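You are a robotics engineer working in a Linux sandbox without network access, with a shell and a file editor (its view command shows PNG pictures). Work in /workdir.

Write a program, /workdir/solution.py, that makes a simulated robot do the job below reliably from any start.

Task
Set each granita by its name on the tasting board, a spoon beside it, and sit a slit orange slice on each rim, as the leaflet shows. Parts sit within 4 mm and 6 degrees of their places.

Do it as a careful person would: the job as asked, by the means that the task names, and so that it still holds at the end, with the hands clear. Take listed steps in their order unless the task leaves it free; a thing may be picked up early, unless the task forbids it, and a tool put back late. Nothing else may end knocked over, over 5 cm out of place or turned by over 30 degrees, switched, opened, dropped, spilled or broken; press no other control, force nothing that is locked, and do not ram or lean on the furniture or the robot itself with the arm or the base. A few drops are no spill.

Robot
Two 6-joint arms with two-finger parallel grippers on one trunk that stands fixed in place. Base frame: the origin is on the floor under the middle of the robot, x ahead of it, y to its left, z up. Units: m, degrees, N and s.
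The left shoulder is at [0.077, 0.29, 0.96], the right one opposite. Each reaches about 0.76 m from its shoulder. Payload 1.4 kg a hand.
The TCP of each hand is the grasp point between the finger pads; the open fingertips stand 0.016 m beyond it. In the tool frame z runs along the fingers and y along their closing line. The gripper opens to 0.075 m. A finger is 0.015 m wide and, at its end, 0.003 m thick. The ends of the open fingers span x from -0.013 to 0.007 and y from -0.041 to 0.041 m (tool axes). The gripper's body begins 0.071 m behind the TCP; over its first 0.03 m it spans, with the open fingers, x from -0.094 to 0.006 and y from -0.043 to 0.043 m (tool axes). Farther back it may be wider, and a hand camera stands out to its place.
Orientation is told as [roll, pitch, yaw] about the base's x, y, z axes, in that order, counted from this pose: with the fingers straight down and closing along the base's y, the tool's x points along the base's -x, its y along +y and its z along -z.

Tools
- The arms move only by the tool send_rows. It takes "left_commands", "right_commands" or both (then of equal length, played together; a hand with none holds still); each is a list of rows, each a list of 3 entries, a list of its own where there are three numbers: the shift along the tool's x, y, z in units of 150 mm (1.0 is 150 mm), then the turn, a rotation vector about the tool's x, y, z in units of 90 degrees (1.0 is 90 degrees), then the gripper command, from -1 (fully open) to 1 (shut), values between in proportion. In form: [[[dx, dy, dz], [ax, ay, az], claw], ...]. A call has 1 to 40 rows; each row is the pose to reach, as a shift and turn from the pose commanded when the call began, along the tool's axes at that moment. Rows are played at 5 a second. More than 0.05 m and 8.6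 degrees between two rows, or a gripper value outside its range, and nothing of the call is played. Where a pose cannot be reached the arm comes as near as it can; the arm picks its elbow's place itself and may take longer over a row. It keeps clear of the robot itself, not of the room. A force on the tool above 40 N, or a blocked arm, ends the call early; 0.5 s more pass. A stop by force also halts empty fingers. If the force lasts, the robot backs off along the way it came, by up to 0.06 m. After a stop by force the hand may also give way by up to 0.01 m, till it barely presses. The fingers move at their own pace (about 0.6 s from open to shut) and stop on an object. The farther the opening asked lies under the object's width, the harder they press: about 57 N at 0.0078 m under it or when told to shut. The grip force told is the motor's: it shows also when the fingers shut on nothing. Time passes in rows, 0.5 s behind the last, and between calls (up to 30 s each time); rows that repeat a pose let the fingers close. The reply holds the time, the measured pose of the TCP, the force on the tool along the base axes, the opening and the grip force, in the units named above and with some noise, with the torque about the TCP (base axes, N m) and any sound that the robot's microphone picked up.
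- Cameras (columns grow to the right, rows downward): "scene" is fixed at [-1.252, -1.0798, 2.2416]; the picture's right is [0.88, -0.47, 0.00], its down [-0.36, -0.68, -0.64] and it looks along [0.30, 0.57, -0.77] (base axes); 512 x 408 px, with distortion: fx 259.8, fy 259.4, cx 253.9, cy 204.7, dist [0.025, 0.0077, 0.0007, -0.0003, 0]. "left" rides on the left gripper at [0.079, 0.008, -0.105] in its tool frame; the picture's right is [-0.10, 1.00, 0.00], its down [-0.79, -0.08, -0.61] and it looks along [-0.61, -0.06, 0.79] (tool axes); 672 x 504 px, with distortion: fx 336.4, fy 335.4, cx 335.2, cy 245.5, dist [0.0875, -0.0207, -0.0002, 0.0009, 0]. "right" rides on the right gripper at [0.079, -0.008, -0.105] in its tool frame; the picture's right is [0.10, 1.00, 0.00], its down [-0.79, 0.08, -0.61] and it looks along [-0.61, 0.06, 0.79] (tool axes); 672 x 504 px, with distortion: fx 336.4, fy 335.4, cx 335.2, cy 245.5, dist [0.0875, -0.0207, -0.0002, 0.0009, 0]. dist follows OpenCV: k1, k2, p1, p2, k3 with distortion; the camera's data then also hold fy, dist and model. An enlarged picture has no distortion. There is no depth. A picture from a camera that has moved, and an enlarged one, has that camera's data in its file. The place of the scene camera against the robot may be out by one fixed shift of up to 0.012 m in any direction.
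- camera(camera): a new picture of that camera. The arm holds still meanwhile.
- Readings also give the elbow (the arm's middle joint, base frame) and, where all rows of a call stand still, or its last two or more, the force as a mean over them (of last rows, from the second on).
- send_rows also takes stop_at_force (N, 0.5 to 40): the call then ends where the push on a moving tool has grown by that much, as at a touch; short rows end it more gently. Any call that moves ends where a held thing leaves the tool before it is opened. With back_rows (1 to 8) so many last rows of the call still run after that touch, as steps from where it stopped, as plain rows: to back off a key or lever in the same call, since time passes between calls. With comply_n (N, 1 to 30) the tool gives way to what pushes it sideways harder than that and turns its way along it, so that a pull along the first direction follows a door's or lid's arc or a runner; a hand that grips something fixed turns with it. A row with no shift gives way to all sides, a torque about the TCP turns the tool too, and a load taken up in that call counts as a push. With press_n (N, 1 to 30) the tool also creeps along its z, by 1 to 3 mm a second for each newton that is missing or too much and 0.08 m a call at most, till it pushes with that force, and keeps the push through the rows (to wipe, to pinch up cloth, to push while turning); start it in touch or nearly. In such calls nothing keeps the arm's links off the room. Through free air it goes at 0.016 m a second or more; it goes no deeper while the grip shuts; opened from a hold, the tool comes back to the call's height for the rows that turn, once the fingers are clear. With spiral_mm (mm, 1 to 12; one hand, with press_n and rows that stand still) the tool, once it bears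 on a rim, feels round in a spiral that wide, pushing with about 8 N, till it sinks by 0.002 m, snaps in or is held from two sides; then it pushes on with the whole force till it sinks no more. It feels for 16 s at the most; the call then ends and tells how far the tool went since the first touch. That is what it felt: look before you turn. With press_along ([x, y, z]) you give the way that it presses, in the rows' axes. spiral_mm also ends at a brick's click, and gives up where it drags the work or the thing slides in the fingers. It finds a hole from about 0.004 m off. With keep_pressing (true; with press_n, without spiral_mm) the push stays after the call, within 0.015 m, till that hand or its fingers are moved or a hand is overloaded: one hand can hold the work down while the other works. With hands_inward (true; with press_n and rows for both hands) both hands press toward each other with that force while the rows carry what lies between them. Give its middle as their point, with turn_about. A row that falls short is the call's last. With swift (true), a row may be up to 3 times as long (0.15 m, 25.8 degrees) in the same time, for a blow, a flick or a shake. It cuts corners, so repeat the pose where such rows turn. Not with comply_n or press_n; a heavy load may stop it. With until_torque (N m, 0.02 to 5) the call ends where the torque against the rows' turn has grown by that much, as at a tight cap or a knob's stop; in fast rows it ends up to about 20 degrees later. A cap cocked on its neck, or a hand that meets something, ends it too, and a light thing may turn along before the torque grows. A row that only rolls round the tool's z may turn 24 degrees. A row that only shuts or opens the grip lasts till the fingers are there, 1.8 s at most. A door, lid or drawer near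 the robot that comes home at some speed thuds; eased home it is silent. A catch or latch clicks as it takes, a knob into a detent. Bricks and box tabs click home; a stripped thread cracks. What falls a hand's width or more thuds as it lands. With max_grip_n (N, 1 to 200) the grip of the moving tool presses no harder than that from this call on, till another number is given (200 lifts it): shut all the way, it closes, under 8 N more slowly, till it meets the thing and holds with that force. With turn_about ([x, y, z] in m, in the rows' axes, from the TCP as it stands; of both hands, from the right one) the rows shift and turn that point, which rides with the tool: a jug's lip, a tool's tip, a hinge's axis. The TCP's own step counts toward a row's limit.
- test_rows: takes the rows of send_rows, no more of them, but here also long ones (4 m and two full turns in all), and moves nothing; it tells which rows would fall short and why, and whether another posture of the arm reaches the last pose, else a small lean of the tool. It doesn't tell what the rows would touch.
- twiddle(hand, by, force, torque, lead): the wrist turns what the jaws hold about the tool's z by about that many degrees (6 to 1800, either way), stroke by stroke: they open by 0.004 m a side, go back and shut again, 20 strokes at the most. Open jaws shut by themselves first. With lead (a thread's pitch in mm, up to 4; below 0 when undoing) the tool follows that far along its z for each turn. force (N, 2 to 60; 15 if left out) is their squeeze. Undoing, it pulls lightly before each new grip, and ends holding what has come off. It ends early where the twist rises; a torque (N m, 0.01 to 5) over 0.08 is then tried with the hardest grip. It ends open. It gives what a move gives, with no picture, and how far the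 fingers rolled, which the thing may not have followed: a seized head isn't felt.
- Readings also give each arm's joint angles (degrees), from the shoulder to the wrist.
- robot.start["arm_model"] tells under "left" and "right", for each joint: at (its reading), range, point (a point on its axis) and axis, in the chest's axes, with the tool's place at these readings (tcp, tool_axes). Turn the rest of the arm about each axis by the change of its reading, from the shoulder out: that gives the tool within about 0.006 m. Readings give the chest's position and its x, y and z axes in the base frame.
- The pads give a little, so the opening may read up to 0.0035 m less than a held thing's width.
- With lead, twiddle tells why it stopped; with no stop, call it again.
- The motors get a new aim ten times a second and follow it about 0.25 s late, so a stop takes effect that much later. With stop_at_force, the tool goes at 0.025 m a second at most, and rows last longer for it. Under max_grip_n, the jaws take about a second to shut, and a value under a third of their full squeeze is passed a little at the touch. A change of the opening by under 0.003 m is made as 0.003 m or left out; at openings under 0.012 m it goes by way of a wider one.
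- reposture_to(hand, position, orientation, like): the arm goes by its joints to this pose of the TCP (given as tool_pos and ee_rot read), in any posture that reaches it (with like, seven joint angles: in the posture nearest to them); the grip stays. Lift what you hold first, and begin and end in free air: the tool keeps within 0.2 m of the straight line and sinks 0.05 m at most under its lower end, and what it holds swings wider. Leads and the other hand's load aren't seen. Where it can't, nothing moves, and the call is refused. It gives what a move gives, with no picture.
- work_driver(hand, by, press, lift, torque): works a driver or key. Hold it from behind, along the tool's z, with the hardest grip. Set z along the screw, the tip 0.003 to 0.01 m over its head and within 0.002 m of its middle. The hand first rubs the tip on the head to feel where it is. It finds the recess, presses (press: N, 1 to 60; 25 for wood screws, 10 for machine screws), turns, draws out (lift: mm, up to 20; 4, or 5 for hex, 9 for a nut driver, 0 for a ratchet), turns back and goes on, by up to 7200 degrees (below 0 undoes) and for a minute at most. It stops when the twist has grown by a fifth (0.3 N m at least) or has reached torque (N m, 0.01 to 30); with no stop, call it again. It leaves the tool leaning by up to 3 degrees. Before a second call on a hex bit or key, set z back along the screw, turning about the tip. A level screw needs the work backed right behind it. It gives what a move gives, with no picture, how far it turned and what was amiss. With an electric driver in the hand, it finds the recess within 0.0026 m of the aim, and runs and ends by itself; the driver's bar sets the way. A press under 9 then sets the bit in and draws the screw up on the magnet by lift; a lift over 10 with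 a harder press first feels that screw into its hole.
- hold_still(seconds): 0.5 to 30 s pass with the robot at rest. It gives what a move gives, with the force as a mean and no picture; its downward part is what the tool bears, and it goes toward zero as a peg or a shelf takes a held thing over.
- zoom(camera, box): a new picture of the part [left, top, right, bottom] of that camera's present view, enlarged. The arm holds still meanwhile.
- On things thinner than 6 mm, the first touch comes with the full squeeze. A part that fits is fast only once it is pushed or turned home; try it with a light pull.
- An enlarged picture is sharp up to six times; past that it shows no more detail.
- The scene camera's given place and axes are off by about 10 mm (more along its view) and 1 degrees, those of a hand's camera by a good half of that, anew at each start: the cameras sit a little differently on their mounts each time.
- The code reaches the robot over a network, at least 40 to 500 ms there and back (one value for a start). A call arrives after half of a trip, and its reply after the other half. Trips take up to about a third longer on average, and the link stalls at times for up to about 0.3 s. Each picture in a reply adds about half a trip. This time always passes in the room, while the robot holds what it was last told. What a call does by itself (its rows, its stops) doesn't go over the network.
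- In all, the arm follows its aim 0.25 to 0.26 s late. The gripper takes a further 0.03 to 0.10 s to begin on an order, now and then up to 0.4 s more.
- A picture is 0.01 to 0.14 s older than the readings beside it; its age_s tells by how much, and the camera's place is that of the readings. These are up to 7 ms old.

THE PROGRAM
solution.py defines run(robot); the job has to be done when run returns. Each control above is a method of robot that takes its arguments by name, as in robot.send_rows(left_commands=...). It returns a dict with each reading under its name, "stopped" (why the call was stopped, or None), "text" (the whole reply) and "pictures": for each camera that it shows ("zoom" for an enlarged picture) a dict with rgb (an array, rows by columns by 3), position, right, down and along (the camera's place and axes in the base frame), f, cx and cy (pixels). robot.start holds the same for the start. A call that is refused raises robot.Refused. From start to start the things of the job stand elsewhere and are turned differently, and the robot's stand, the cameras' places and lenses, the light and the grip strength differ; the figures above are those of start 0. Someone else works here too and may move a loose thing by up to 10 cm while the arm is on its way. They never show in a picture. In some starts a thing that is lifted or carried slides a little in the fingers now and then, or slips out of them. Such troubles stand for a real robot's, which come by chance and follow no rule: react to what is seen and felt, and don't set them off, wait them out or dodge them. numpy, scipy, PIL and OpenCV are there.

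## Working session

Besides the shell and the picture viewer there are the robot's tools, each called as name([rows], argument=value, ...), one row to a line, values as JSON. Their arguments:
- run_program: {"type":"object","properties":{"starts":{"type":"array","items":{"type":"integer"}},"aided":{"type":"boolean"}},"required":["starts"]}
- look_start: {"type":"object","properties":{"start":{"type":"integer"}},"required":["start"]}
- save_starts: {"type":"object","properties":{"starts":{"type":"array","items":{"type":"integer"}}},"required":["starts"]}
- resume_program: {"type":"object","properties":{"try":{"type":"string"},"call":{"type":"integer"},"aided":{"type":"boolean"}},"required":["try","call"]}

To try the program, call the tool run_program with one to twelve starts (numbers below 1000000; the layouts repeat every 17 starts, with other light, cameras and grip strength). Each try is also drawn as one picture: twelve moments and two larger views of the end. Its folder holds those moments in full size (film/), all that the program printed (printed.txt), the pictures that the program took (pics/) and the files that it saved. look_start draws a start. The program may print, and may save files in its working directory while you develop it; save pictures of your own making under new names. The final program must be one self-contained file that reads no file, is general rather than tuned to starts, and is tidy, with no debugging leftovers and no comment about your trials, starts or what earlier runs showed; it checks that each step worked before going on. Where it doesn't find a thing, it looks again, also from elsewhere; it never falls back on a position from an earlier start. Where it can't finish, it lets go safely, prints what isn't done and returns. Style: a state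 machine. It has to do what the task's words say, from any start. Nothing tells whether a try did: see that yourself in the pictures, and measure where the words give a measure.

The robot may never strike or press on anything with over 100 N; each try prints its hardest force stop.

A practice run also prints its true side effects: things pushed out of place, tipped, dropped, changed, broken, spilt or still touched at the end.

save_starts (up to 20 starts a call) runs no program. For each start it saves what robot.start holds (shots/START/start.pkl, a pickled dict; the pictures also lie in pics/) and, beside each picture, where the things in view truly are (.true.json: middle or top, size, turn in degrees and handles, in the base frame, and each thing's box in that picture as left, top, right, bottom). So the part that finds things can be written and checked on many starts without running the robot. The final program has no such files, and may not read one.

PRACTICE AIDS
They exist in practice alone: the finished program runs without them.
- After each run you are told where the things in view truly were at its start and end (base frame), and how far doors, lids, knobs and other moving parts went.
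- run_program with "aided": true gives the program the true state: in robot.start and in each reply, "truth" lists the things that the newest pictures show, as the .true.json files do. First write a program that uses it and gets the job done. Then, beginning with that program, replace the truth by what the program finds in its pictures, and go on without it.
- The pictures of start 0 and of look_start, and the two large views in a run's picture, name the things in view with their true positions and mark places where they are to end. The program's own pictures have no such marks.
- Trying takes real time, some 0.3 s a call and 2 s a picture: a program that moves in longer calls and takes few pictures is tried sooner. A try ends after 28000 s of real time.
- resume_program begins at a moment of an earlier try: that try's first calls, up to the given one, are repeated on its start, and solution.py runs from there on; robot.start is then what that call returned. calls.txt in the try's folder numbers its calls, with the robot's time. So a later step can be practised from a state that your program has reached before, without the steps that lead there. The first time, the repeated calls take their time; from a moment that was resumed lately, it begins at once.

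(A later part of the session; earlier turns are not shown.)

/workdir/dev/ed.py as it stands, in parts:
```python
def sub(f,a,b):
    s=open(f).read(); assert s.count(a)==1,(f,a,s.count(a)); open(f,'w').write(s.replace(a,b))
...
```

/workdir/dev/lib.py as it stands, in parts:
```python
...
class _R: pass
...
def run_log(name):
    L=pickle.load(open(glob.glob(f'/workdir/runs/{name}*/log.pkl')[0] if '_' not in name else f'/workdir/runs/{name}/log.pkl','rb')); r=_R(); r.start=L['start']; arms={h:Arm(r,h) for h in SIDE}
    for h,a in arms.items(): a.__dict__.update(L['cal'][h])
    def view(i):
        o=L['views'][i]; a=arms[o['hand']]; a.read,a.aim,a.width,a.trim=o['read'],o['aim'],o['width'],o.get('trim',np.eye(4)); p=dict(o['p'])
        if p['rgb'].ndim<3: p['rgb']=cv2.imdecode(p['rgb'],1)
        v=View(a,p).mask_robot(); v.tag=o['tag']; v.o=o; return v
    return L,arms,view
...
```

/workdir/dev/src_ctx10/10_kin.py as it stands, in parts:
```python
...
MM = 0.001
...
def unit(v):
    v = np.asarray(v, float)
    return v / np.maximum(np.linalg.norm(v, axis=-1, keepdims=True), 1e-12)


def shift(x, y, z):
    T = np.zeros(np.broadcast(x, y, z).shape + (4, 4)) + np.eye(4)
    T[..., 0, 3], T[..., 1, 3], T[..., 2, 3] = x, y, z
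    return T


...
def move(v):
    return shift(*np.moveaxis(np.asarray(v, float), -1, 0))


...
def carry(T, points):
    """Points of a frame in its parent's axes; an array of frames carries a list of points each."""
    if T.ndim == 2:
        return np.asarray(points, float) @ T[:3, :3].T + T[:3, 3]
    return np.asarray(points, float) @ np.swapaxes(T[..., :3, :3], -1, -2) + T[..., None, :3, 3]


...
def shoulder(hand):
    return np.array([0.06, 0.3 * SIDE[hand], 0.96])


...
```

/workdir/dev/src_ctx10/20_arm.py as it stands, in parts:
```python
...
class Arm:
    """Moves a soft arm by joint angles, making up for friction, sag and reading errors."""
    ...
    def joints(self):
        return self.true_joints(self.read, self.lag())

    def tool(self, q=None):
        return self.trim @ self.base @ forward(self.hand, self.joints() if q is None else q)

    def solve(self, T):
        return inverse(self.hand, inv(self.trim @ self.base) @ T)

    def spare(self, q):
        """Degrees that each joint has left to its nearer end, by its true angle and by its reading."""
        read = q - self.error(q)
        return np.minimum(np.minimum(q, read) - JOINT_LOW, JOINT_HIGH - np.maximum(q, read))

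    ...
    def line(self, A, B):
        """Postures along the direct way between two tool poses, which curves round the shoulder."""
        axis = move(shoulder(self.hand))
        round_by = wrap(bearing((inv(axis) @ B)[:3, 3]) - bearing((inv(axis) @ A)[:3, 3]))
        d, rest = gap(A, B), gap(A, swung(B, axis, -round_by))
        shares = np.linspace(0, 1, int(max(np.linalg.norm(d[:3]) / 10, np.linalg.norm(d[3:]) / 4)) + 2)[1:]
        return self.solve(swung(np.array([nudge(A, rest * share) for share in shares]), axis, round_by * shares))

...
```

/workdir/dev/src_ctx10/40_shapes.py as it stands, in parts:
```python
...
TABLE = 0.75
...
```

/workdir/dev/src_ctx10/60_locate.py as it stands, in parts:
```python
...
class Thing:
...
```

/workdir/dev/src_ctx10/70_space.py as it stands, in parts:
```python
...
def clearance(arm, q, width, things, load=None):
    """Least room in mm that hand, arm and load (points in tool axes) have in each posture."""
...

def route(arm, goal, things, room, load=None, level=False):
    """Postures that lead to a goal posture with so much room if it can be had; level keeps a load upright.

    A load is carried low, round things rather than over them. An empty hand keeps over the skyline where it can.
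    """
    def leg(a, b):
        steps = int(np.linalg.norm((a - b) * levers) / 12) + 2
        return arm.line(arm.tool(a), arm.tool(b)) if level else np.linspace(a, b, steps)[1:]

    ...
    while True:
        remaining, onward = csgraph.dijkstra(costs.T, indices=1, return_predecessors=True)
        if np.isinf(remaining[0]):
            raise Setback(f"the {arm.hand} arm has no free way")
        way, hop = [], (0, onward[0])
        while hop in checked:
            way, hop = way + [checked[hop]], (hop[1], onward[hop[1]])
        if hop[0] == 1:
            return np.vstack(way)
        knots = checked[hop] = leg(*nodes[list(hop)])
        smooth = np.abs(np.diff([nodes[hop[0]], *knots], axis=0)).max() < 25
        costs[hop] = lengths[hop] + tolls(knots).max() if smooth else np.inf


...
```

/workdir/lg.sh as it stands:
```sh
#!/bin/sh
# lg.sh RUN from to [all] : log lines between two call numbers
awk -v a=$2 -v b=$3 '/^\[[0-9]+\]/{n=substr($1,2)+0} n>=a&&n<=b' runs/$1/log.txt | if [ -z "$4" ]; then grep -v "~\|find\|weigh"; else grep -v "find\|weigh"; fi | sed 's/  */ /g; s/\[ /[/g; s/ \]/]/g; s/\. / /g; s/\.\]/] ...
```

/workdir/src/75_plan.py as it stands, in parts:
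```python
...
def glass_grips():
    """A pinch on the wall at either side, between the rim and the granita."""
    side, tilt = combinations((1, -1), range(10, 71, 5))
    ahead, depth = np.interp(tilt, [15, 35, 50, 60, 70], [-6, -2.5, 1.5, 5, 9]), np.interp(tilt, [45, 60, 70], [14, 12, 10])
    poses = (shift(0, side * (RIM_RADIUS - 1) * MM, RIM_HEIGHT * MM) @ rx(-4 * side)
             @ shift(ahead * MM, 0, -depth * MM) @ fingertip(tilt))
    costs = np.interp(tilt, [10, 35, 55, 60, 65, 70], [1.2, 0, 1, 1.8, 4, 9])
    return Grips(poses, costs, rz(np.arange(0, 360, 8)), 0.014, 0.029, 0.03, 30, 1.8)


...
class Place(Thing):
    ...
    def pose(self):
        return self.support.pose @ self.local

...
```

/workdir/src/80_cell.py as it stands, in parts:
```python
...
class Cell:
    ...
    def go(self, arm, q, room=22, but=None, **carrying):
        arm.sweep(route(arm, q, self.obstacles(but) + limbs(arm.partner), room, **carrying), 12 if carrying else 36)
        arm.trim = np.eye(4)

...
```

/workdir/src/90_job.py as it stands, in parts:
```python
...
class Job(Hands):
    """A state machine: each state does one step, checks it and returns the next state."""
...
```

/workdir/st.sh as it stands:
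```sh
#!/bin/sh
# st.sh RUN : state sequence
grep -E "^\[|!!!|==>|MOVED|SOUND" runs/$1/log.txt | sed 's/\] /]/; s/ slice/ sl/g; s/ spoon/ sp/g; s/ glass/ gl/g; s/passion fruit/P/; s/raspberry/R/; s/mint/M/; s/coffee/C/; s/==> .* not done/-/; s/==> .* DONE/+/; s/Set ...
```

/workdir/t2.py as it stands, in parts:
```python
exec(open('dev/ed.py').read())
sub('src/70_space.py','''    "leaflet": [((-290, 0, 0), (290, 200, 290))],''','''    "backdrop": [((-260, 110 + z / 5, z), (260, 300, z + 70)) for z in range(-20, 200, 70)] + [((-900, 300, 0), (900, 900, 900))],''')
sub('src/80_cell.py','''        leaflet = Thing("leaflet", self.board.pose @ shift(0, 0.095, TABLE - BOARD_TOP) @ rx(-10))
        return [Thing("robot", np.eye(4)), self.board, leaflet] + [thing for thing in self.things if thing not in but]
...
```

View /workdir/m.png

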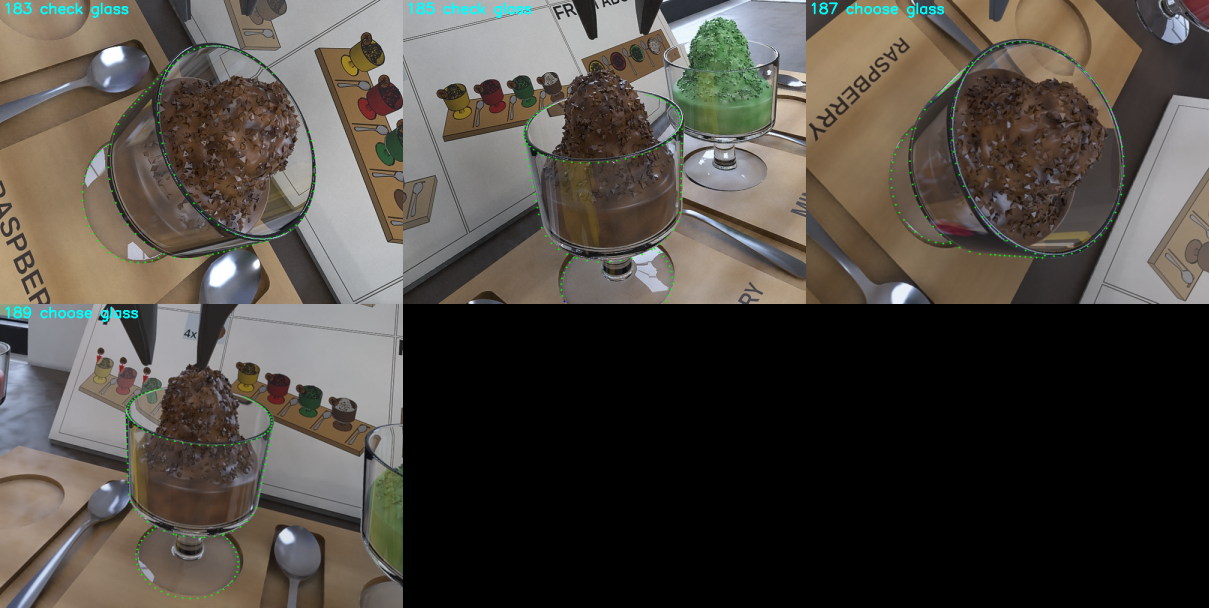

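```bash
cd /workdir && ./lg.sh 031_start84 545 572 | head -20; grep -n "granita\|flavour" runs/031_start84/log.txt | head -20; cat dev/log.py | head -120
```

```text
[548] choose glass
 inspect glass [175, 176] m0.71 s1.00 [-0.3 0.1 -0.2 0.1 0.1 -0] [-314.9 83.5 34.5] yaw89.9 tilt0.4 | true [-311.6 85.5 35] y-153 t0
 inspect glass [177, 178] m0.70 s1.00 [0.3 0.1 0.5 -0 -0.1 -0] [-357.3 -108.3 35.4] yaw89.9 tilt0.3 | true [-355.9 -105.8 35] y95 t0
[558] pick glass the raspberry glass left
 reach_for glass [179] m0.66 s0.77 [0.2 -1.4 0.3 -0.2 -0.2 -0] [-356 -108.4 35.7] yaw81.9 tilt0.3 | true [-355.9 -105.8 35] y95 t0
 grip w3.5 f29.8
[566] lift glass
 look_in_hand glass [180] m0.62 s0.78 [-0.9 -0.3 0.2 0.1 -1.1 0] [-358.6 -109.8 64.8] yaw82.0 tilt1.5 | true [-356.9 -106.8 65] y97 t1
 look_in_hand glass [180] m0.63 s0.78 [-1 -0.3 0.2 0.1 -1.1 0] [-358.6 -109.9 64.8] yaw82.0 tilt1.5 | true [-356.9 -106.8 65] y97 t1
[569] transfer glass
[571] put glass
 look_in_hand glass [181] m0.49 s0.77 [1 -0.5 -0.6 -0.6 0.2 0] [-80.8 19.1 65] yaw48.1 tilt0.7 | true [-81.7 19.4 65] y63 t1
 look_in_hand glass [181] m0.50 s0.77 [1.1 -0.5 -0.7 -0.6 0.2 0] [-80.7 19.2 65] yaw48.1 tilt0.7 | true [-81.7 19.4 65] y63 t1
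 sight board [181] m0.84 s0.35 [0.4 0.4 -0.1 0.1 -0 -0] 
146:   MOVED raspberry granita [ -2. -59.   0.]
395:   MOVED raspberry granita [ 4.  0. -5.]


import pickle,sys,time
np.set_printoptions(precision=1,suppress=True,linewidth=170)
LOG=dict(views=[],moves=[],truth={},calls=0,fits=[]); OUT=open('log.txt','w')
def say(*a): print(*a,file=OUT,flush=True)
CAL='offset gain droop wind_up base mount'.split()
def patch(owner,name):
    def deco(f):
        old=owner[name] if isinstance(owner,dict) else getattr(owner,name)
        new=functools.wraps(old)(lambda *a,**k:f(old,*a,**k))
        owner.__setitem__(name,new) if isinstance(owner,dict) else setattr(owner,name,new)
    return deco
@patch(View,'__init__')
def _(old,s,arm,p):
    old(s,arm,p); s.n=len(LOG['views']); LOG['views'].append(dict(hand=arm.hand,p=dict(p,rgb=cv2.imencode('.png',p['rgb'])[1].ravel()),read=arm.read.copy(),aim=arm.aim.copy(),width=arm.width,trim=arm.trim.copy(),tag=LOG.get('tag'),truth=dict(LOG['truth']),call=LOG['calls']))
@patch(Arm,'follow')
def _(old,s,path,learn=0.,urge=0.):
    b=s.joints(); r=old(s,path,learn,urge); LOG['moves'].append(dict(tag=LOG.get('tag'),hand=s.hand,before=b,goal=np.array(path[-1]),n=len(path),after=s.joints(),aim=s.aim.copy(),read=s.read.copy(),sag=s.sag.copy(),friction=s.friction.copy(),way=s.way.copy(),weight=s.weight,learn=learn,call=LOG['calls'])); return r
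@patch(Arm,'settle')
def _(old,s,goal,*a,**k):
    P=k.get('point',np.eye(4)); A=k.get('axes',np.eye(4))[:3,:3]; n=LOG['calls']; e=gap(goal,s.tool()@P); r=old(s,goal,*a,**k); f=gap(goal,s.tool()@P)
    say('      ~',sys._getframe(3).f_code.co_name,e[:3]@A,'>',f[:3]@A,f[3:],LOG['calls']-n); return r
@patch(Arm,'grip')
def _(old,s,*a): old(s,*a); say('   grip w%.1f f%.1f'%(s.width/MM,s.squeeze))
NAME=dict(spoon='tasting spoon',glass='granita',slice='slit',rail='garnish rail',rest='spoon rest')
def truth(n): return [t for t in LOG['truth'].values() if n in t['name']]
def rel(kind,P):
    B=JOB.board.pose; L=inv(B)@P; c=carry(L,[0,0,dict(spoon=.004,glass=.053,rail=.017,rest=.007).get(kind,0)])/MM
    s='%s yaw%.1f tilt%.1f'%(c,bearing(L[:3,0]),np.degrees(np.arccos(L[2,2])))+(' roll%.1f'%np.degrees(np.arcsin(L[2,0])))*(kind=='slice')
    if truth('tasting board') and kind in NAME:
        b=truth('tasting board')[0]; I=inv(move(b['centre'][:2]+[.768])@rz(b['yaw']))
        for t in sorted(truth(NAME[kind]),key=lambda t:np.linalg.norm(carry(I,t['centre'])/MM-c))[:1]: s+=' | true %s y%d t%d'%(carry(I,t['centre'])/MM,wrap(t['yaw']-b['yaw']+180*(kind=='spoon')),t['tilt'])
    return s
@patch(globals(),'locate')
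def _(old,shape,guess,views,spread,*a,**k):
    P,f=old(shape,guess,views,spread,*a,**k); who=sys._getframe(2).f_code.co_name
    if who in('locate_at_rest','anchor'): who=sys._getframe(3).f_code.co_name
    if who not in('weigh','weigh_slice') and spread[0] not in(5,7.5):
        kind=([n for n in EDGES if EDGES[n] is shape]+['slice'])[0]; LOG['fits'].append(dict(who=who,kind=kind,guess=guess,pose=P,views=[v.n for v in views],spread=spread,match=f.match,free=[np.packbits(v.free) for v in views]))
        say('  ',who,kind,[v.n for v in views],'m%.2f s%.2f'%(f.match,f.seen),f.x[:6],rel(kind,P) if kind!='board' else '')
    return P,f
@patch(Cell,'admit')
def _(old,s,finds):
    for sc,t in finds[:finds and s.lacks(finds[0][1].kind) and COUNT[finds[0][1].kind]+2 or 0]: say('    find',t.kind,t.flavour or '','%.2f'%sc,rel(t.kind,t.pose))
    old(s,finds)
@patch(Cell,'post_watch')
def _(old,s,point,axis,el):
    r=old(s,point,axis,el); a=s.arm.partner; d=(a.tool()@a.mount)[:3,3]-point; say('   WATCH',r,a.hand,'off%.0f el%.0f d%.2f'%(np.degrees(np.arccos(abs(unit(d)@axis))),np.degrees(np.arcsin(unit(d)[2])),np.linalg.norm(d))); return r
for _n in 'survey take_stock choose pick lift transfer put push turn check review recover finish'.split():
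    @patch(Job,_n)
    def _(old,s,n=_n):
        LOG['tag']=n+' '+(s.thing.kind if s.thing else ''); t=time.process_time()
        say(f"[{LOG['calls']}]",LOG['tag'],*([s.names.get(s.place,'berth'),s.arm.hand] if n=='pick' else []))
        try: return old(s)
        except Exception as e: say('!!!',repr(e)); raise
        finally:
            if n=='check': say('   ==>',s.names.get(s.place,'berth'),'DONE' if s.place in s.done else 'not done')
            if n=='take_stock': say('    known',dict(collections.Counter(t.kind for t in s.things)),'cpu%.0f'%(time.process_time()-t))
CAP=[1500,70]; T0=time.time()
class Capped(BaseException): pass
class Spy:
    def __init__(s,r): s.r=r; s.start=r.start; s.Refused=r.Refused; s.note(r.start)
    def note(s,r):
        LOG['last']=r; new=r.get('truth') or []
        for t in new:
            one=not any(n in t['name'] for n in('tasting spoon','slice'))
            for k in [k for k,o in LOG['truth'].items() if o['name']==t['name'] and (one or np.linalg.norm(np.subtract(o['centre'],t['centre']))<.012)]:
                if one and not(JOB.held and JOB.held.flavour and JOB.held.flavour in t['name']) and np.linalg.norm(np.subtract(LOG['truth'][k]['centre'],t['centre'])[:2])>.003: say('   MOVED',t['name'],np.subtract(t['centre'],LOG['truth'][k]['centre'])/MM)
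                del LOG['truth'][k]
        for t in new: LOG['truth'][(t['name'],*t['centre'])]=t
        for l in r.get('text','').split('\n'):
            if 'sound' in l.lower(): say('   SOUND',l[:150])
        return r
    def __getattr__(s,n):
        def f(**k):
            LOG['calls']+=1
            if LOG['calls']>CAP[0] or time.time()-T0>CAP[1]*60: raise Capped()
            return s.note(getattr(s.r,n)(**k))
        return f
def run(robot):
    global JOB
    robot=Spy(robot); JOB=c=Job(robot)
    try: c.run()
    except Capped: print('CAPPED',LOG['tag'],len(c.done))
    finally: pickle.dump(dict(views=LOG['views'],moves=LOG['moves'],fits=LOG['fits'],start=robot.start,board=c.board and c.board.pose,cal={a.hand:{k:getattr(a,k) for k in CAL} for a in c.arms}),open('log.pkl','wb'))
```

```bash
cd /workdir && for d in runs/0*_start*; do if [ -f $d/log.txt ]; then awk -v d=$d '/^\[[0-9]+\]/{last=$0} /!!!/&&/left/&&(/held thing/||/has left/){print d, last, substr($0,1,110)}' $d/log.txt; fi; done
```

```text
runs/014_start17 [1665] pick slice the passion fruit slice left !!! Setback('the left arm was stopped: stopped in row 4 (left hand): the held thing left the tool; the command
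runs/014_start17 [1731] pick slice the passion fruit slice left !!! Setback('the left arm was stopped: stopped in row 4 (left hand): the held thing left the tool; the command
runs/014_start17 [1791] pick slice the mint slice right !!! Setback('the right arm was stopped: stopped in row 4 (right hand): the held thing left the tool; the comma
runs/016_start44 [444] lift spoon !!! Setback('the right arm was stopped: stopped in row 7 (right hand): the held thing left the tool; the comma
runs/016_start44 [1025] transfer glass !!! Setback('the right arm was stopped: stopped in row 9 (right hand): the held thing left the tool; the comma
runs/017_start57 [273] transfer glass !!! Setback('the right arm was stopped: stopped in row 7 (right hand): the held thing left the tool; the comma
runs/017_start61 [116] transfer spoon !!! Setback('the left arm was stopped: stopped in row 7 (left hand): the held thing left the tool; the command
runs/018_start66 [519] lift glass !!! Setback('the right arm was stopped in row 8 (right hand): the held thing left the tool; the commanded pose
runs/018_start66 [805] lift glass !!! Setback('the left arm was stopped in row 9 (left hand): the held thing left the tool; the commanded pose i
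runs/022_start78 [202] transfer spoon !!! Setback('the right arm was stopped in row 10 (right hand): the held thing left the tool; the commanded pos
runs/023_start100 [198] transfer spoon !!! Setback('the left arm was stopped in row 9 (left hand): the held thing left the tool; the commanded pose i
runs/023_start76 [287] transfer glass !!! Setback('the right arm was stopped in row 8 (right hand): the held thing left the tool; the commanded pose
runs/023_start88 [197] lift spoon !!! Setback('the left arm was stopped in row 4 (left hand): the held thing left the tool; the commanded pose i
runs/031_start105 [289] transfer spoon !!! Setback('the right arm was stopped in row 11 (right hand): the held thing left the tool; the commanded pos
runs/031_start84 [191] transfer spoon !!! Setback('the right arm was stopped in row 12 (right hand): the held thing left the tool; the commanded pos
runs/031_start93 [424] transfer glass !!! Setback('the left arm was stopped in row 15 (left hand): the held thing left the tool; the commanded pose 
```

```bash
cd /workdir && cat dev/t9.py; cat dev/f11.py; cat hh.sh; cat dry.sh; ls runs/031_start93; grep -n "" runs/031_start93/calls.txt | sed -n 1,3p
```

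```text
exec(open('/workdir/dev/lib.py').read())
np.set_printoptions(precision=3,suppress=True)
L,arms,view=run_log(sys.argv[1]); a,b=int(sys.argv[2]),int(sys.argv[3])
for m in L['moves']:
    if a<=m['call']<=b:
        arm=arms[m['hand']]
        for k in('before','after'):
            T=arm.tool(m[k]); print(m['call'],m['tag'],k,T[:3,3],'y',T[:3,1],'z',T[:3,2],m[k].round(0))
for v in L['views']:
    if a<=v['call']<=b+6:
        print(v['call'],[(t['centre'],t['yaw'],t['tilt'],t.get('size')) for t in v['truth'].values() if sys.argv[4] in t['name']])
src=open('dev/fake.py').read()
head,tail=src.split('PATIENCE=3')
exec(head)
_rt=route; TT=[]; HH=[]
def route(arm,goal,things,room,load=None,level=False):
    t=time.time(); k=_rt(arm,goal,things,room,load,level); TT.append(time.time()-t)
    if level:
        P=carry(arm.tool(k),load); z=P[...,2].min(axis=1); xy=P.mean(axis=1); s=np.r_[0,np.cumsum(np.linalg.norm(np.diff(xy,axis=0),axis=1))]
        HH.extend((np.interp(np.arange(0,s[-1],.01),s,z)-TABLE)/MM); O.append('(h%s e%d)'%(','.join('%d'%((np.interp(x,s,z)-TABLE)/MM) for x in np.linspace(0,s[-1],6)[1:-1]),k[:,2].min()))
    return k
_ch=Job.choose
Job.choose=lambda s: _ch(s) if len(s.done)<8 else None
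exec('PATIENCE=3'+tail)
print('route time',np.sum(TT),np.max(TT),'cm total',len(HH),'>55',np.sum(np.array(HH)>55),'>75',np.sum(np.array(HH)>75))
(python3 dev/f11.py 0 1 2 3 4 5 6 7 > /tmp/a.txt 2>&1 & python3 dev/f11.py 8 9 10 11 12 13 14 15 16 > /tmp/b.txt 2>&1; wait); cat /tmp/a.txt /tmp/b.txt | sed 's/ calls.*//; s/ sp..\/[0-9]*//g; s/\(gl..\)\/[0-9]*/\1/g'
#!/bin/sh
(timeout 570 python3 dev/fake.py 0 1 2 3 4 5 6 7 > /tmp/f1.txt 2>&1 & timeout 570 python3 dev/fake.py 8 9 10 11 12 13 14 15 16 > /tmp/f2.txt 2>&1; wait); cat /tmp/f1.txt /tmp/f2.txt | grep -v "board is set"
calls.txt
film
film.png
log.pkl
log.txt
pics
printed.txt
solution.py
1:1 1.4 s reposture_to
2:2 2.8 s reposture_to
3:3 6.0 s send_rows
```

```bash
cd /workdir && for a in "016_start44 1021 1029" "017_start57 269 277" "018_start66 517 523" "018_start66 803 809" "023_start76 284 291" "031_start93 420 428"; do set -- $a; echo "== $1"; ./lg.sh $1 $2 $3 | cut -c1-140 | head -12; grep -n "MOVED\|SOUND" runs/$1/log.txt | head -4; done
```

```text
== 016_start44
[1023] lift glass
 look_in_hand glass [204] m0.58 s0.83 [4.5 0 0.7 0.7 -1.1 0] [454.5 -185.3 63.5] yaw67.7 tilt1.4 | true [456 -188 59] y112 t0
[1025] transfer glass
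!!! Setback('the right arm was stopped: stopped in row 9 (right hand): the held thing left the tool; the commanded pose is now the measured 
[1026] recover glass
575:   MOVED coffee granita [-6.  2. -2.]
== 017_start57
[271] lift glass
 look_in_hand glass [77] m0.58 s0.51 [0.9 -0.3 0.5 -0.6 -0.9 -0] [293.1 -191.9 59.8] yaw73.0 tilt1.0 | true [292.7 -192.1 60] y-34 t0
 look_in_hand glass [77] m0.61 s0.51 [2.2 -0.7 1.4 -1.2 -2.8 0] [292.8 -192.4 60.7] yaw73.0 tilt3.0 | true [292.7 -192.1 60] y-34 t0
[273] transfer glass
!!! Setback('the right arm was stopped: stopped in row 7 (right hand): the held thing left the tool; the commanded pose is now the measured 
[274] recover glass
376:   MOVED raspberry granita [-3.  2.  2.]
377:   MOVED raspberry granita [ 3. -1. -2.]
== 018_start66
[519] lift glass
!!! Setback('the right arm was stopped in row 8 (right hand): the held thing left the tool; the commanded pose is now the measured one')
[520] recover glass
[523] take_stock glass
 fitted board [173, 176, 169, 164] m0.77 s0.73 [-0.3 0.4 0.2 0.2 -0.1 0.1] 
 known {'spoon': 4, 'glass': 4, 'rail': 1, 'rest': 1, 'slice': 4} cpu25
400:   MOVED raspberry granita [-67.   2.   0.]
== 018_start66
[805] lift glass
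!!! Setback('the left arm was stopped in row 9 (left hand): the held thing left the tool; the commanded pose is now the measured one')
[806] recover glass
[809] take_stock glass
 MOVED raspberry granita [-67 2 0]
 fitted board [231, 233, 230, 235] m0.65 s0.72 [-0.4 0.8 0.2 0.4 -0.2 -0] 
 known {'spoon': 4, 'glass': 4, 'rail': 1, 'rest': 1, 'slice': 4} cpu24
400:   MOVED raspberry granita [-67.   2.   0.]
== 023_start76
[284] lift glass
 look_in_hand glass [90] m0.55 s0.68 [1.2 0.3 -0.1 -0.3 -1.9 -0] [341.5 -136.9 63.2] yaw72.3 tilt2.1 | true [342.7 -135 63] y96 t1
 look_in_hand glass [90] m0.53 s0.68 [1.2 0.3 -0.1 -0.4 -1.9 -0] [341.5 -136.9 63.2] yaw72.3 tilt2.1 | true [342.7 -135 63] y96 t1
[287] transfer glass
!!! Setback('the right arm was stopped in row 8 (right hand): the held thing left the tool; the commanded pose is now the measured one')
[288] recover glass
[291] take_stock glass
 fitted board [101, 96, 92, 97] m0.84 s0.64 [0.3 0.1 0 0 -0.1 0] 
 close_ups board [108] m0.91 s0.27 [0.2 0.6 0.1 0.4 0.1 0.1] 
 close_ups board [110] m0.86 s0.22 [-0.3 -0.3 -0.2 0.1 -0.1 0] 
 inspect glass [109, 111] m0.19 s0.99 [1.2 6.5 -1.7 -1.3 -0.6 0] [228.8 -72.3 88.7] yaw89.0 tilt5.6 | true [322.1 3.4 35] y6 t0
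 close_ups board [112] m0.86 s0.57 [-0.5 0.7 -0.3 0.1 -0 0.1] 
== 031_start93
[421] lift glass
 look_in_hand glass [119] m0.56 s0.67 [0.6 0.7 0.9 0.6 -1.3 0] [-390.9 -32.4 64.5] yaw80.8 tilt1.9 | true [-387.7 -35.2 65] y139 t1
 look_in_hand glass [119] m0.56 s0.67 [0.6 0.7 0.9 0.7 -1.4 0] [-390.9 -32.4 64.6] yaw80.8 tilt2.0 | true [-387.7 -35.2 65] y139 t1
[424] transfer glass
!!! Setback('the left arm was stopped in row 15 (left hand): the held thing left the tool; the commanded pose is now the measured one')
[425] recover glass
 MOVED raspberry granita [-8688 7656 -60489]
[428] take_stock glass
 fitted board [131, 123, 120, 133] m0.68 s0.64 [-0.6 0.6 0.9 0.2 -0 -0.2] 
 inspect glass [139, 140] m0.19 s1.00 [0 -2 -1.4 2.7 -1.5 -0] [-243.4 -79.5 105.5] yaw67.1 tilt5.6 | true [-196.8 15.4 49] y163 t0
 inspect glass [139, 140, 141] m0.19 s1.00 [0.9 -1.1 -0.6 3.2 -2.3 -0] [-243.7 -79.2 106.3] yaw67.1 tilt6.5 | true [-196.8 15.4 49] y163 t0
 known {'spoon': 4, 'glass': 3, 'rail': 1, 'rest': 1, 'slice': 4} cpu27
226:   MOVED raspberry granita [ -8688.   7656. -60489.]
```

```bash
cd /workdir && cat > dev/t12.py <<'E'
exec(open('/workdir/dev/lib.py').read())
np.set_printoptions(precision=3,suppress=True)
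for name,c in (("016_start44",1025),("017_start57",273),("018_start66",519),("018_start66",805),("023_start76",287),("031_start93",424)):
    try: L,arms,view=run_log(name)
    except Exception as e: print(name,e); continue
    before=[v for v in L['views'] if v['call']<=c][-1]
    m=[m for m in L['moves'] if m['call']<=c][-1]; arm=arms[m['hand']]; T=arm.tool(m['after'])
    g=min([t for t in before['truth'].values() if 'granita' in t['name']],key=lambda t:np.linalg.norm(T[:3,3]-t['centre']))
    print('==',name,g['name'],g['centre'],'tool',T[:3,3],'y',T[:3,1],'z',T[:3,2])
    m2=[m for m in L['moves'] if m['call']>c+1 and m['hand']==arm.hand][0]; print('  tool after stop',arm.tool(m2['before'])[:3,3],m2['call'],m2['tag'])
    last=g
    for v in L['views']:
        if c<v['call']<c+60:
            t=[t for t in v['truth'].values() if t['name']==g['name']]
            if t and t[0]['centre']!=last['centre']: last=t[0]; print('  ',v['call'],last['centre'],'tilt',last['tilt'])
E
python3 dev/t12.py
```

```text
== 016_start44 passion fruit granita [0.504, -0.444, 0.827] tool [ 0.471 -0.488  0.864] y [0.405 0.912 0.065] z [ 0.768 -0.301 -0.566]
  tool after stop [ 0.6   -0.373  0.896] 1028 recover glass
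   1032 [0.623, -0.358, 0.785] tilt 85
== 017_start57 passion fruit granita [0.456, -0.367, 0.828] tool [ 0.457 -0.331  0.861] y [ 0.275  0.959 -0.07 ] z [ 0.86  -0.278 -0.427]
  tool after stop [ 0.538 -0.249  0.886] 276 recover glass
   280 [0.493, -0.336, 0.803] tilt 0
== 018_start66 passion fruit granita [0.512, -0.345, 0.803] tool [ 0.494 -0.315  0.836] y [-0.002  0.997 -0.072] z [ 0.817 -0.04  -0.575]
  tool after stop [ 0.502 -0.316  0.873] 522 recover glass
   526 [0.508, -0.334, 0.803] tilt 0
== 018_start66 raspberry granita [0.611, 0.367, 0.803] tool [0.601 0.329 0.837] y [0.002 0.997 0.074] z [ 0.817  0.041 -0.575]
  tool after stop [0.61  0.329 0.879] 808 recover glass
   812 [0.548, 0.334, 0.803] tilt 0
== 023_start76 passion fruit granita [0.519, -0.45, 0.831] tool [ 0.528 -0.416  0.864] y [ 0.282  0.957 -0.071] z [ 0.865 -0.286 -0.413]
  tool after stop [ 0.578 -0.309  0.891] 290 recover glass
   294 [0.479, -0.471, 0.798] tilt 147
== 031_start93 raspberry granita [0.606, 0.282, 0.833] tool [0.601 0.248 0.866] y [0.139 0.988 0.071] z [ 0.864 -0.086 -0.496]
  tool after stop [0.552 0.106 0.907] 427 recover glass
   431 [-8.414, 7.903, -60.052] tilt 166
```

```bash
cd /workdir && for r in runs/022_*; do echo $r $(tail -n1 $r/printed.txt | cut -c1-100); done; ./st.sh 022_start78 | cut -c1-700; cat dev/ed.py; cat dev/fake.py | head -70
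```

```text
runs/022_start67 The tasting board is set.
runs/022_start68 The tasting board is set.
runs/022_start69 The tasting board is set.
runs/022_start70 The tasting board is set.
runs/022_start71 The tasting board is set.
runs/022_start72 The tasting board is set.
runs/022_start73 The tasting board is set.
runs/022_start75 The tasting board is set.
runs/022_start77 The tasting board is set.
runs/022_start78 CAPPED take_stock spoon 2
runs/022_start79 The tasting board is set.
runs/022_start83 The tasting board is set.
[0]survey [57]take_stock [106]pick R sp L - [151]pick C sp Rt + [190]pick M sp Rt !!! ('right arm was stopped in row 10 (right hand): held thing left tool [207]take_stock sp [270]pick M sp Rt + [315]pick R sp L - [352]pick R sp L + [399]pick P sp L - [450]pick P sp L + [503]pick M gl L - [564]pick C gl Rt !!! ('right arm was stopped in row 10 (right hand): arm was blocked + [616]pick M gl Rt !!! ('right arm was stopped in row 4 (right hand): arm was blocked !!! ('right arm was stopped in row 4 (right hand): arm was blocked - [701]pick P gl L MOVED P granita [-2. 4. -1.] - [764]pick M gl Rt !!! ('right arm was stopped in row 4 (right hand): arm was blocked + [834]pick P gl L + [878]pick R gl 
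def sub(f,a,b):
    s=open(f).read(); assert s.count(a)==1,(f,a,s.count(a)); open(f,'w').write(s.replace(a,b))
def between(f,a,b,new):
    s=open(f).read(); i=s.index(a); j=s.index(b,i) if b else len(s); open(f,'w').write(s[:i]+new+s[j:])
# kinematic stand-in: dry-runs planning and routes on the layouts
exec(open('dev/lib.py').read())
LAY=pickle.load(open('dev/layouts.pkl','rb'))
class Fake:
    class Refused(Exception): pass
    def __init__(s,st):
        s.start=pickle.load(open(f'shots/{st}/start.pkl','rb')); s.q={h:Arm(s,h).read for h in SIDE}; s.c={}; s.n=0; s.rows=0; s.p=0; s.w={h:.075 for h in SIDE}
    def rep(s):
        r={'stopped':None};s.n+=1
        for h,q in s.q.items():
            T=forward(h,q);g=SIDE[h]
            r[h+'_joint angles']=[-g*q[0],q[1],0,q[2],q[3],90+g*q[4],g*q[5]];r[h+'_tool_pos']=T[:3,3];r[h+'_ee_rot']=Rotation.from_matrix((T@DOWN)[:3,:3]).as_euler('xyz',degrees=True);r[h+'_gripper_width']=max(.003,s.w[h]);r[h+'_finger_force']=5
        return r
    def reposture_to(s,hand,position,orientation,like):
        s.q[hand]=inverse(hand,move(position)@rz(orientation[2])@ry(orientation[1])@rx(orientation[0])@DOWN);s.c[hand]=s.q[hand].copy();return s.rep()
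    def send_rows(s,left_commands=None,right_commands=None,**k):
        h='left' if left_commands else 'right';rows=left_commands or right_commands;T=forward(h,s.c[h]);last=np.eye(4);s.rows+=len(rows)
        assert len(rows)<=40
        for r in rows:
            v=twist(np.r_[np.array(r[0])*150,np.array(r[1])*90]);d=gap(last,v);assert np.linalg.norm(d[:3])<50 and np.linalg.norm(d[3:])<8.6,d;last=v
            s.c[h]=inverse(h,T@v);a=s.arms[h];c=s.c[h]-(a.aim_for(s.q[h],0)-a.sag-s.q[h]);s.q[h]=np.clip(s.q[h],c-FRICTION,c+FRICTION);s.w[h]=(1-r[2])*.0375
        return s.rep()
def pic(s,box=None): s.robot.p+=1; return s.robot.start['pictures'][s.hand]
Arm.picture=pic
locate=lambda shape,guess,views,*a,**k:(guess,Fit(0,0,.9,.9))
read_names=lambda b,v:list(FLAVOURS)
fit_mount=flavour_at=lambda a,v:None
calibrate=lambda a,v,b:(b,v)
spot_board=lambda v:T[0].pose
def ident(s,v): s.things=T[1:]; [s.look_round(r.middle()) for r in s.every('rest')]
Cell.identify=ident
_tr=Cell.travel
def tr(s,arm,q,room=22,but=None,**k):
    t=time.time(); _tr(s,arm,q,room,but,**k)
    if time.time()-t>3: O.append('slow%.0f'%(time.time()-t))
Cell.travel=tr
_f=Cell.face
def face(s,*a,**k):
    r=_f(s,*a,**k)
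    if not r: O.append('noview')
    return r
Cell.face=face
_put=Job.put
def put(s): O.append(s.thing.kind[:2]+(str(s.places.index(s.place)//3) if s.place in s.places else 'b')+s.arm.hand[0]+('%d'%round(bearing(-carry(inv(s.place.support.pose),s.end[:3,3]))) if s.thing.kind=='slice' else '')+'/%d'%np.degrees(np.arccos(-s.arm.tool()[2,2]))); return _put(s)
Job.put=put
_sl=Hands.slide
def sl(s,arm,g,p,sw): O.append('>%s%d'%(arm.hand[0],round(np.degrees(np.arccos(-p[2,2]))))); _sl(s,arm,g,p,sw)
_pw=Cell.post_watch
def pw(s,point,axis,el):
    r=_pw(s,point,axis,el); a=s.arm.partner; d=(a.tool()@a.mount)[:3,3]-point; O.append('[%.0f,%.0f,%.2f]'%(abs(wrap(2*(bearing(d)-bearing(axis))))/2,np.degrees(np.arcsin(unit(d)[2])),np.linalg.norm(d)) if r else '[NONE]'); return r
Cell.post_watch=pw
Hands.slide=sl
_tu=Job.turn
def tu(s): O.append('TURN'); return _tu(s)
Job.turn=tu
PATIENCE=3
for st in map(int,sys.argv[1:]):
    t0=time.time();T=[Thing(*t) for t in LAY[st]];O=[];r=Fake(st);j=Job(r);r.arms={a.hand:a for a in j.arms};j.run()
    print(st,*O,'calls',r.n,'rows',r.rows,'pics',r.p,'%.0fs'%(time.time()-t0),flush=True)
```

```bash
cd /workdir && cp -r src dev/src_ctx11 && python3 - <<'E'
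exec(open('dev/ed.py').read())
f='src/70_space.py'
sub(f,'''def route(arm, goal''','''def skimmed(arm, way, things, load, room=16):
    """A way that is lowered till its load just clears what it passes, so that a load that slips does not fall far."""
    tools, drops = arm.tool(np.vstack([arm.joints(), way])), np.arange(2, 100, 2)
    q = arm.solve(shift(0, 0, -drops * MM)[:, None] @ tools[1:-1]).reshape(-1, 6)
    free = (clearance(arm, q, arm.width, things, load) > room) & (arm.spare(q).min(axis=1) > 5)
    x, y, z = tools[:, :3, 3].T / MM
    lowest = z - 2 * np.pad(np.cumprod(free.reshape(len(drops), -1), axis=0).sum(axis=0), 1)
    sloped = np.max(lowest - np.hypot(x - x[:, None], y - y[:, None]) / 2, axis=1)
    return arm.solve(shift(0, 0, np.minimum(sloped - z, 0) * MM) @ tools)[1:]


def route(arm, goal''')
sub(f,'''            return np.vstack(way)
''','''            return skimmed(arm, np.vstack(way), things, load) if level else np.vstack(way)
''')
sub('src/75_plan.py','0.014, 0.029, 0.03, 30, 1.8','0.014, 0.02, 0.03, 30, 1.8')
sub('src/80_cell.py','12 if carrying else 36','9 if carrying else 36')
E
sed -i 's/np.linspace(0,s\[-1\],6)\[1:-1\]/np.linspace(0,s[-1],9)[1:-1]/; s/>55/>35/g; s/>75/>45/g' dev/f11.py; export OMP_NUM_THREADS=1; time sh hh.sh
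```

```text
0 (h20,34,35,41,38,40,41 e42) slow3 gl0r (h16,34,34,36,34,17,30 e60) slow6 glbl (h17,16,28,34,38,34,34 e55) slow5 gl1l (h16,24,37,41,39,40,40 e60) gl2r (h31,30,30,35,34,34,35 e58) gl3r
1 noview (h17,18,40,38,37,40,41 e56) slow5 gl0r (h17,16,31,40,40,34,40 e121) slow3 gl2r (h16,23,35,34,37,35,37 e47) slow7 gl3l (h17,21,35,34,37,38,34 e46) slow5 gl1l
2 (h17,34,36,40,38,38,40 e41) slow3 gl0r (h17,16,17,16,17,16,31 e57) slow4 glbl (h69,98,127,138,136,114,83 e53) slow5 gl1l (h17,16,34,41,40,39,40 e58) gl2r (h31,30,34,38,38,38,35 e59) gl3r
3 (h17,16,17,28,30,29,31 e106) glbr (h17,33,40,40,36,40,40 e58) gl2r (h31,30,35,34,36,40,41 e59) gl0l (h17,18,26,34,38,37,41 e56) slow9 gl3r (h16,16,17,17,34,38,40 e45) slow5 gl1l
4 (h16,30,31,37,39,35,40 e50) slow5 gl0r (h22,36,40,40,36,41,41 e57) gl2r (h16,34,38,34,38,36,41 e58) slow16 gl3r (h18,34,34,34,38,41,35 e54) slow4 gl1l
5 (h17,16,17,17,16,16,29 e58) slow6 glbl (h46,65,78,61,43,41,40 e44) gl1l (h30,31,31,35,35,34,35 e63) gl3r (h17,32,36,34,38,34,40 e51) slow5 gl0r (h16,16,31,35,36,40,34 e61) slow4 gl2r
6 (h17,18,30,30,31,30,31 e112) glbr (h31,30,36,35,36,40,40 e55) gl0l (h26,35,41,41,34,40,41 e60) gl2r (h19,45,63,55,38,38,34 e59) slow20 gl3r (h16,16,28,35,57,59,41 e61) slow7 gl1l
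7 (h17,26,30,31,30,31,31 e106) glbr (h31,33,37,38,35,40,39 e54) gl0l (h17,26,43,41,40,41,40 e49) gl2r (h16,17,34,38,35,33,30 e57) slow7 glbl (h25,64,102,134,138,120,90 e58) slow7 gl1l (h30,31,34,38,38,38,35 e61) gl3r
route time 206.8283760547638 19.335156679153442 cm total 1685 >35 808 >45 119
8 (h29,37,35,41,38,40,41 e47) slow4 gl0r (h28,38,40,41,36,41,40 e60) gl2r (h17,36,62,51,32,35,36 e67) slow16 gl3r (h54,77,99,110,107,76,45 e51) slow5 gl1l
9 (h16,17,21,30,30,31,31 e104) glbr (h17,22,36,41,40,41,40 e61) gl2r (h30,39,40,37,35,40,40 e60) gl0l (h17,17,16,16,17,17,31 e61) glbl (h70,98,126,138,136,114,83 e51) slow4 gl1l (h30,31,30,35,34,34,35 e61) gl3r
10 (h17,16,17,29,30,30,31 e97) glbr (h30,30,35,39,36,40,40 e58) gl0l (h30,39,40,40,37,40,41 e47) gl2r (h24,35,36,35,35,17,31 e57) slow5 glbl (h17,24,35,34,38,40,34 e53) slow4 gl1l (h28,31,34,37,36,34,34 e59) gl3r
11 (h17,23,30,31,30,29,29 e99) glbr (h31,34,35,40,41,36,41 e58) gl0l (h24,36,41,40,35,40,41 e53) gl2r (h35,35,37,45,45,22,30 e59) slow7 glbl (h16,16,22,35,34,34,35 e50) slow7 gl1l (h29,32,35,35,36,34,34 e55) gl3r
12 (h25,38,34,40,40,35,40 e41) slow5 gl0r (h28,37,40,40,35,41,41 e56) gl2r (h23,35,35,38,34,38,38 e58) slow10 gl3r (h17,32,34,34,38,39,36 e59) slow5 gl1l
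13 (h17,22,31,31,30,30,31 e116) glbr (h30,34,37,41,35,41,40 e57) gl0l (h80,106,117,136,137,115,85 e49) slow5 gl1l (h16,16,24,38,40,37,40 e61) gl2r (h16,16,16,17,16,32,38 e64) slow7 gl3r
14 (h19,38,45,38,35,41,40 e54) gl1l (h16,33,37,35,35,59,41 e50) slow4 gl0r (h17,17,34,40,40,40,40 e43) slow3 gl2r (h17,17,41,63,45,34,38 e66) slow19 gl3r
15 (h17,28,31,31,31,31,31 e97) glbr (h31,34,36,40,36,40,40 e55) gl0l (h34,44,39,54,43,40,40 e52) gl2r (h17,16,17,17,16,33,37 e63) slow11 gl3r (h17,31,35,34,36,36,35 e59) slow3 gl1l
16 (h16,27,30,31,30,30,31 e106) glbr (h31,34,35,40,40,39,39 e60) gl0l (h16,23,35,40,40,40,41 e60) gl2r (h28,34,46,62,37,16,25 e59) slow5 glbl (h60,94,127,138,136,113,84 e52) slow4 gl1l (h28,31,35,35,35,35,34 e61) gl3r
route time 218.42570114135742 19.204580783843994 cm total 1855 >35 973 >45 217
real	9m23.696s
user	17m27.080s
sys	0m8.519s
```

```bash
cd /workdir && cat > dev/f12.py <<'E'
src=open('dev/fake.py').read()
head,tail=src.split('PATIENCE=3')
exec(head)
import copy
_rt=route; CASES=[]
def route(arm,goal,things,room,load=None,level=False):
    if level:
        CASES.append(copy.deepcopy((st,arm.hand,arm.read,arm.aim,goal,[(t.kind,t.pose) for t in things],room,load))); return arm.line(arm.tool(),arm.tool(goal))
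    return np.linspace(arm.joints(),goal,12)[1:]
_ch=Job.choose
Job.choose=lambda s: _ch(s) if len(s.done)<8 else None
exec('PATIENCE=3'+tail)
pickle.dump(CASES,open('dev/cases%s.pkl'%sys.argv[1],'wb'))
E
export OMP_NUM_THREADS=1; time (python3 dev/f12.py 0 1 2 3 4 5 6 7 >/tmp/a.txt 2>&1 & python3 dev/f12.py 8 9 10 11 12 13 14 15 16 > /tmp/b.txt 2>&1; wait); tail -n2 /tmp/a.txt /tmp/b.txt
```

```text
==> /tmp/a.txt <==
6 sp2r/35 sp0l/41 sp3r/35 sp1r/41 glbr/35 gl0l/39 gl2r/44 gl3r/59 gl1l/54 calls 303 rows 3117 pics 130 39s
7 sp0l/41 sp2r/35 sp3r/35 sp1r/47 glbr/34 gl0l/40 gl2r/59 glbl/34 gl1l/60 gl3r/39 calls 346 rows 3539 pics 139 43s

==> /tmp/b.txt <==
15 sp0l/41 sp1l/47 sp3r/41 sp2r/47 glbr/35 gl0l/49 gl2r/60 gl3r/59 gl1l/59 calls 312 rows 3236 pics 130 33s
16 sp3r/35 sp0l/42 sp2r/35 sp1r/47 glbr/34 gl0l/50 gl2r/44 glbl/49 gl1l/50 gl3r/39 calls 346 rows 3512 pics 141 39s
real	5m34.197s
user	10m11.180s
sys	0m8.718s
```

```bash
cd /workdir && cat > dev/f13.py <<'E'
exec(open('dev/lib.py').read())
CASES=pickle.load(open('dev/cases0.pkl','rb'))+pickle.load(open('dev/cases8.pkl','rb'))
r=_R(); r.start=pickle.load(open('shots/0/start.pkl','rb'))
def case(i):
    st,h,read,aim,goal,T,room,load=CASES[i]; a=Arm(r,h); a.read,a.aim,a.width=read,aim,.003
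    return st,a,goal,[Thing(*t) for t in T],room,load
def prof(a,k,load):
    P=carry(a.tool(k),load); z=P[...,2].min(axis=1); xy=P.mean(axis=1); s=np.r_[0,np.cumsum(np.linalg.norm(np.diff(xy,axis=0),axis=1))]
    return (np.interp(np.arange(0,s[-1],.01),s,z)-TABLE)/MM
E
cat > dev/f14.py <<'E'
exec(open('dev/f13.py').read())
print(len(CASES),[c[0] for c in CASES][:14])
st,a,goal,T,room,load=case(11)
k=a.line(a.tool(),a.tool(goal))
for up in (0,15,35):
  print('up',up)
  q=a.solve(shift(0,0,up*MM)@a.tool(k))
  for t in T:
    c=clearance(a,q,a.width,[t],load); c0=clearance(a,q,a.width,[],load)
    if (c<np.minimum(c0,22)).any(): print(t.kind,t.pose[:3,3],c.round().astype(int))
  print('spare',a.spare(q).min(axis=1).round().astype(int),a.spare(q).argmin(axis=1))
print(a.tool(k)[[0,-1],:3,3],carry(a.tool(k),load).mean(axis=1)[[0,-1]])
E
python3 dev/f14.py
```

```text
85 [0, 0, 0, 0, 0, 1, 1, 1, 1, 2, 2, 2, 2, 2]
up 0
board [ 0.63 -0.07  0.77] [21 22 22 23 23 14  7  7  7  8  8  9  9 10 10 11 11 12 12 13 13 14 14 15 15 16 16]
backdrop [ 0.63 -0.07  0.77] [21 22 22 15 11  1  1 -5 -4 -3 -1  1  3  6  8 11 14 17 20 24 27 31 32 33 33 34 34]
spoon [0.63 0.08 0.77] [21 22 22 23 23 24 24 25 25 26 26 27 27 24 14  7  6  6  7  7  7  8  8  9 10 15 24]
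spoon [ 0.63 -0.04  0.77] [21 22 22 23 23 24 24 25 25 26 26 27 27 28 28 29 29 30 30 31 31 32 32 33 33 27 19]
glass [0.64 0.13 0.76] [ 21  22  22  23  23  24  23  15   6  -1  -8 -13 -13 -14 -14 -15 -15 -16 -16 -13  -6   0   6  14  23  31  34]
spare [41 41 41 41 41 41 41 41 41 41 41 41 41 41 41 41 41 40 40 40 40 40 40 40 40 40 40] [2 2 2 2 2 2 2 2 2 2 2 2 2 2 2 2 2 2 2 2 2 2 2 2 2 2 2]
up 15
board [ 0.63 -0.07  0.77] [36 37 37 38 30 24 21 22 22 23 23 24 24 25 25 26 26 27 27 28 28 29 29 30 30 31 31]
backdrop [ 0.63 -0.07  0.77] [36 34 24 16 13  8  7  2  3  5  7  9 11 13 15 17 19 22 25 28 31 35 38 42 46 49 49]
spoon [0.63 0.08 0.77] [36 37 37 38 38 39 39 40 40 41 41 42 38 30 24 21 21 21 21 22 22 23 23 24 25 28 33]
glass [0.64 0.13 0.76] [36 37 37 38 38 33 25 17  9  0 -5 -4 -4 -4 -4 -5 -4 -2 -1  0  0  0  7 15 24 33 42]
spare [39 39 39 39 39 39 39 39 39 39 39 39 39 39 39 39 39 39 39 39 39 39 38 38 38 38 38] [2 2 2 2 2 2 2 2 2 2 2 2 2 2 2 2 2 2 2 2 2 2 2 2 2 2 2]
up 35
backdrop [ 0.63 -0.07  0.77] [45 37 30 22 15  8  7  2  3  5  7  9 11 14 17 19 22 25 29 32 36 39 43 47 51 56 60]
glass [0.64 0.13 0.76] [ 56  57  57  51  42  33  24  16   8  -1  -1  -6 -12 -16 -16 -15 -15 -14 -13  -6   1   4   8  16  25  34  43]
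spare [36 36 36 36 36 36 36 36 36 36 36 36 36 36 36 36 36 36 36 36 36 35 35 35 35 35 35] [2 2 2 2 2 2 2 2 2 2 2 2 2 2 2 2 2 2 2 2 2 2 2 2 2 2 2]
[[0.7  0.31 0.86]
 [0.65 0.05 0.87]] [[0.71 0.27 0.84]
 [0.65 0.02 0.85]]
```

```bash
cd /workdir && cat > dev/f14.py <<'E'
exec(open('dev/f13.py').read())
st,a,goal,T,room,load=case(int(sys.argv[1]))
k=a.line(a.tool(),a.tool(goal))[::2]
for t in T: print(t.kind,t.pose[:3,3],end='; ')
print()
for pull in range(0,241,20):
    tl=a.tool(k); back=unit((shoulder(a.hand)-tl[:,:3,3])*[1,1,0]); tl=move(back*pull*MM)@tl; tl[:,2,3]=tl[-1,2,3]+.01
    q=a.solve(tl); print(pull,clearance(a,q,a.width,T,load).round().astype(int),a.spare(q).min().round())
E
python3 dev/f14.py 11
```

```text
robot [0. 0. 0.]; board [ 0.63 -0.07  0.77]; backdrop [ 0.63 -0.07  0.77]; rail [0.51 0.11 0.75]; rest [ 0.46 -0.22  0.75]; spoon [ 0.63 -0.27  0.77]; spoon [ 0.63 -0.15  0.77]; spoon [0.63 0.08 0.77]; spoon [ 0.63 -0.04  0.77]; glass [0.64 0.13 0.76]; glass [ 0.67 -0.49  0.75]; glass [ 0.46 -0.18  0.76]; slice [0.51 0.16 0.78]; slice [0.51 0.12 0.78]; slice [0.51 0.09 0.78]; slice [0.51 0.05 0.78]; upper arm [ 0.   -0.27  1.21]; forearm [ 0.2  -0.38  1.31]; hand [ 0.25 -0.41  1.07]; 
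0 [44 27 15  7  3 -2 -2 -4 -4 -2 -2  7 21 26] 38.0
20 [44 38 25 15 -2 -2 -8 -8 -8 -7 -2  1 18 26] 48.0
40 [44 44 29 11 -2 -3 -5 -8 -4 -5 -3 -2 14 24] 57.0
60 [44 44 27  9 -2 -2 -5 -3 -6 -5 -2 -1 16 21] 65.0
80 [44 44 31 14 -2 -2 -5 -8 -8 -3 -2  5 20 23] 72.0
100 [44 44 36 21  9 -2 -2 -2 -2 -2  4 16 16  9] 76.0
120 [44 44 41 30 22 13  7  5  6 10  8  6  3  0] 70.0
140 [44 44 41 30 26 19  7  1  2  4  2 -1  0  0] 64.0
160 [44 44 42 31 19 10  2  1  1  1 -1  4  0 -1] 59.0
180 [44 44 40 26 14  8  1 -1  0  2 -1  0  0  2] 53.0
200 [44 44 39 27 15 10 -1  2  0 -1  2  4  5  7] 48.0
220 [44 44 44 34 25 17  9  5  5 10 12 14 21 25] 43.0
240 [44 44 44 44 38 31 25 21 22 25 31 32 37 44] 39.0
```

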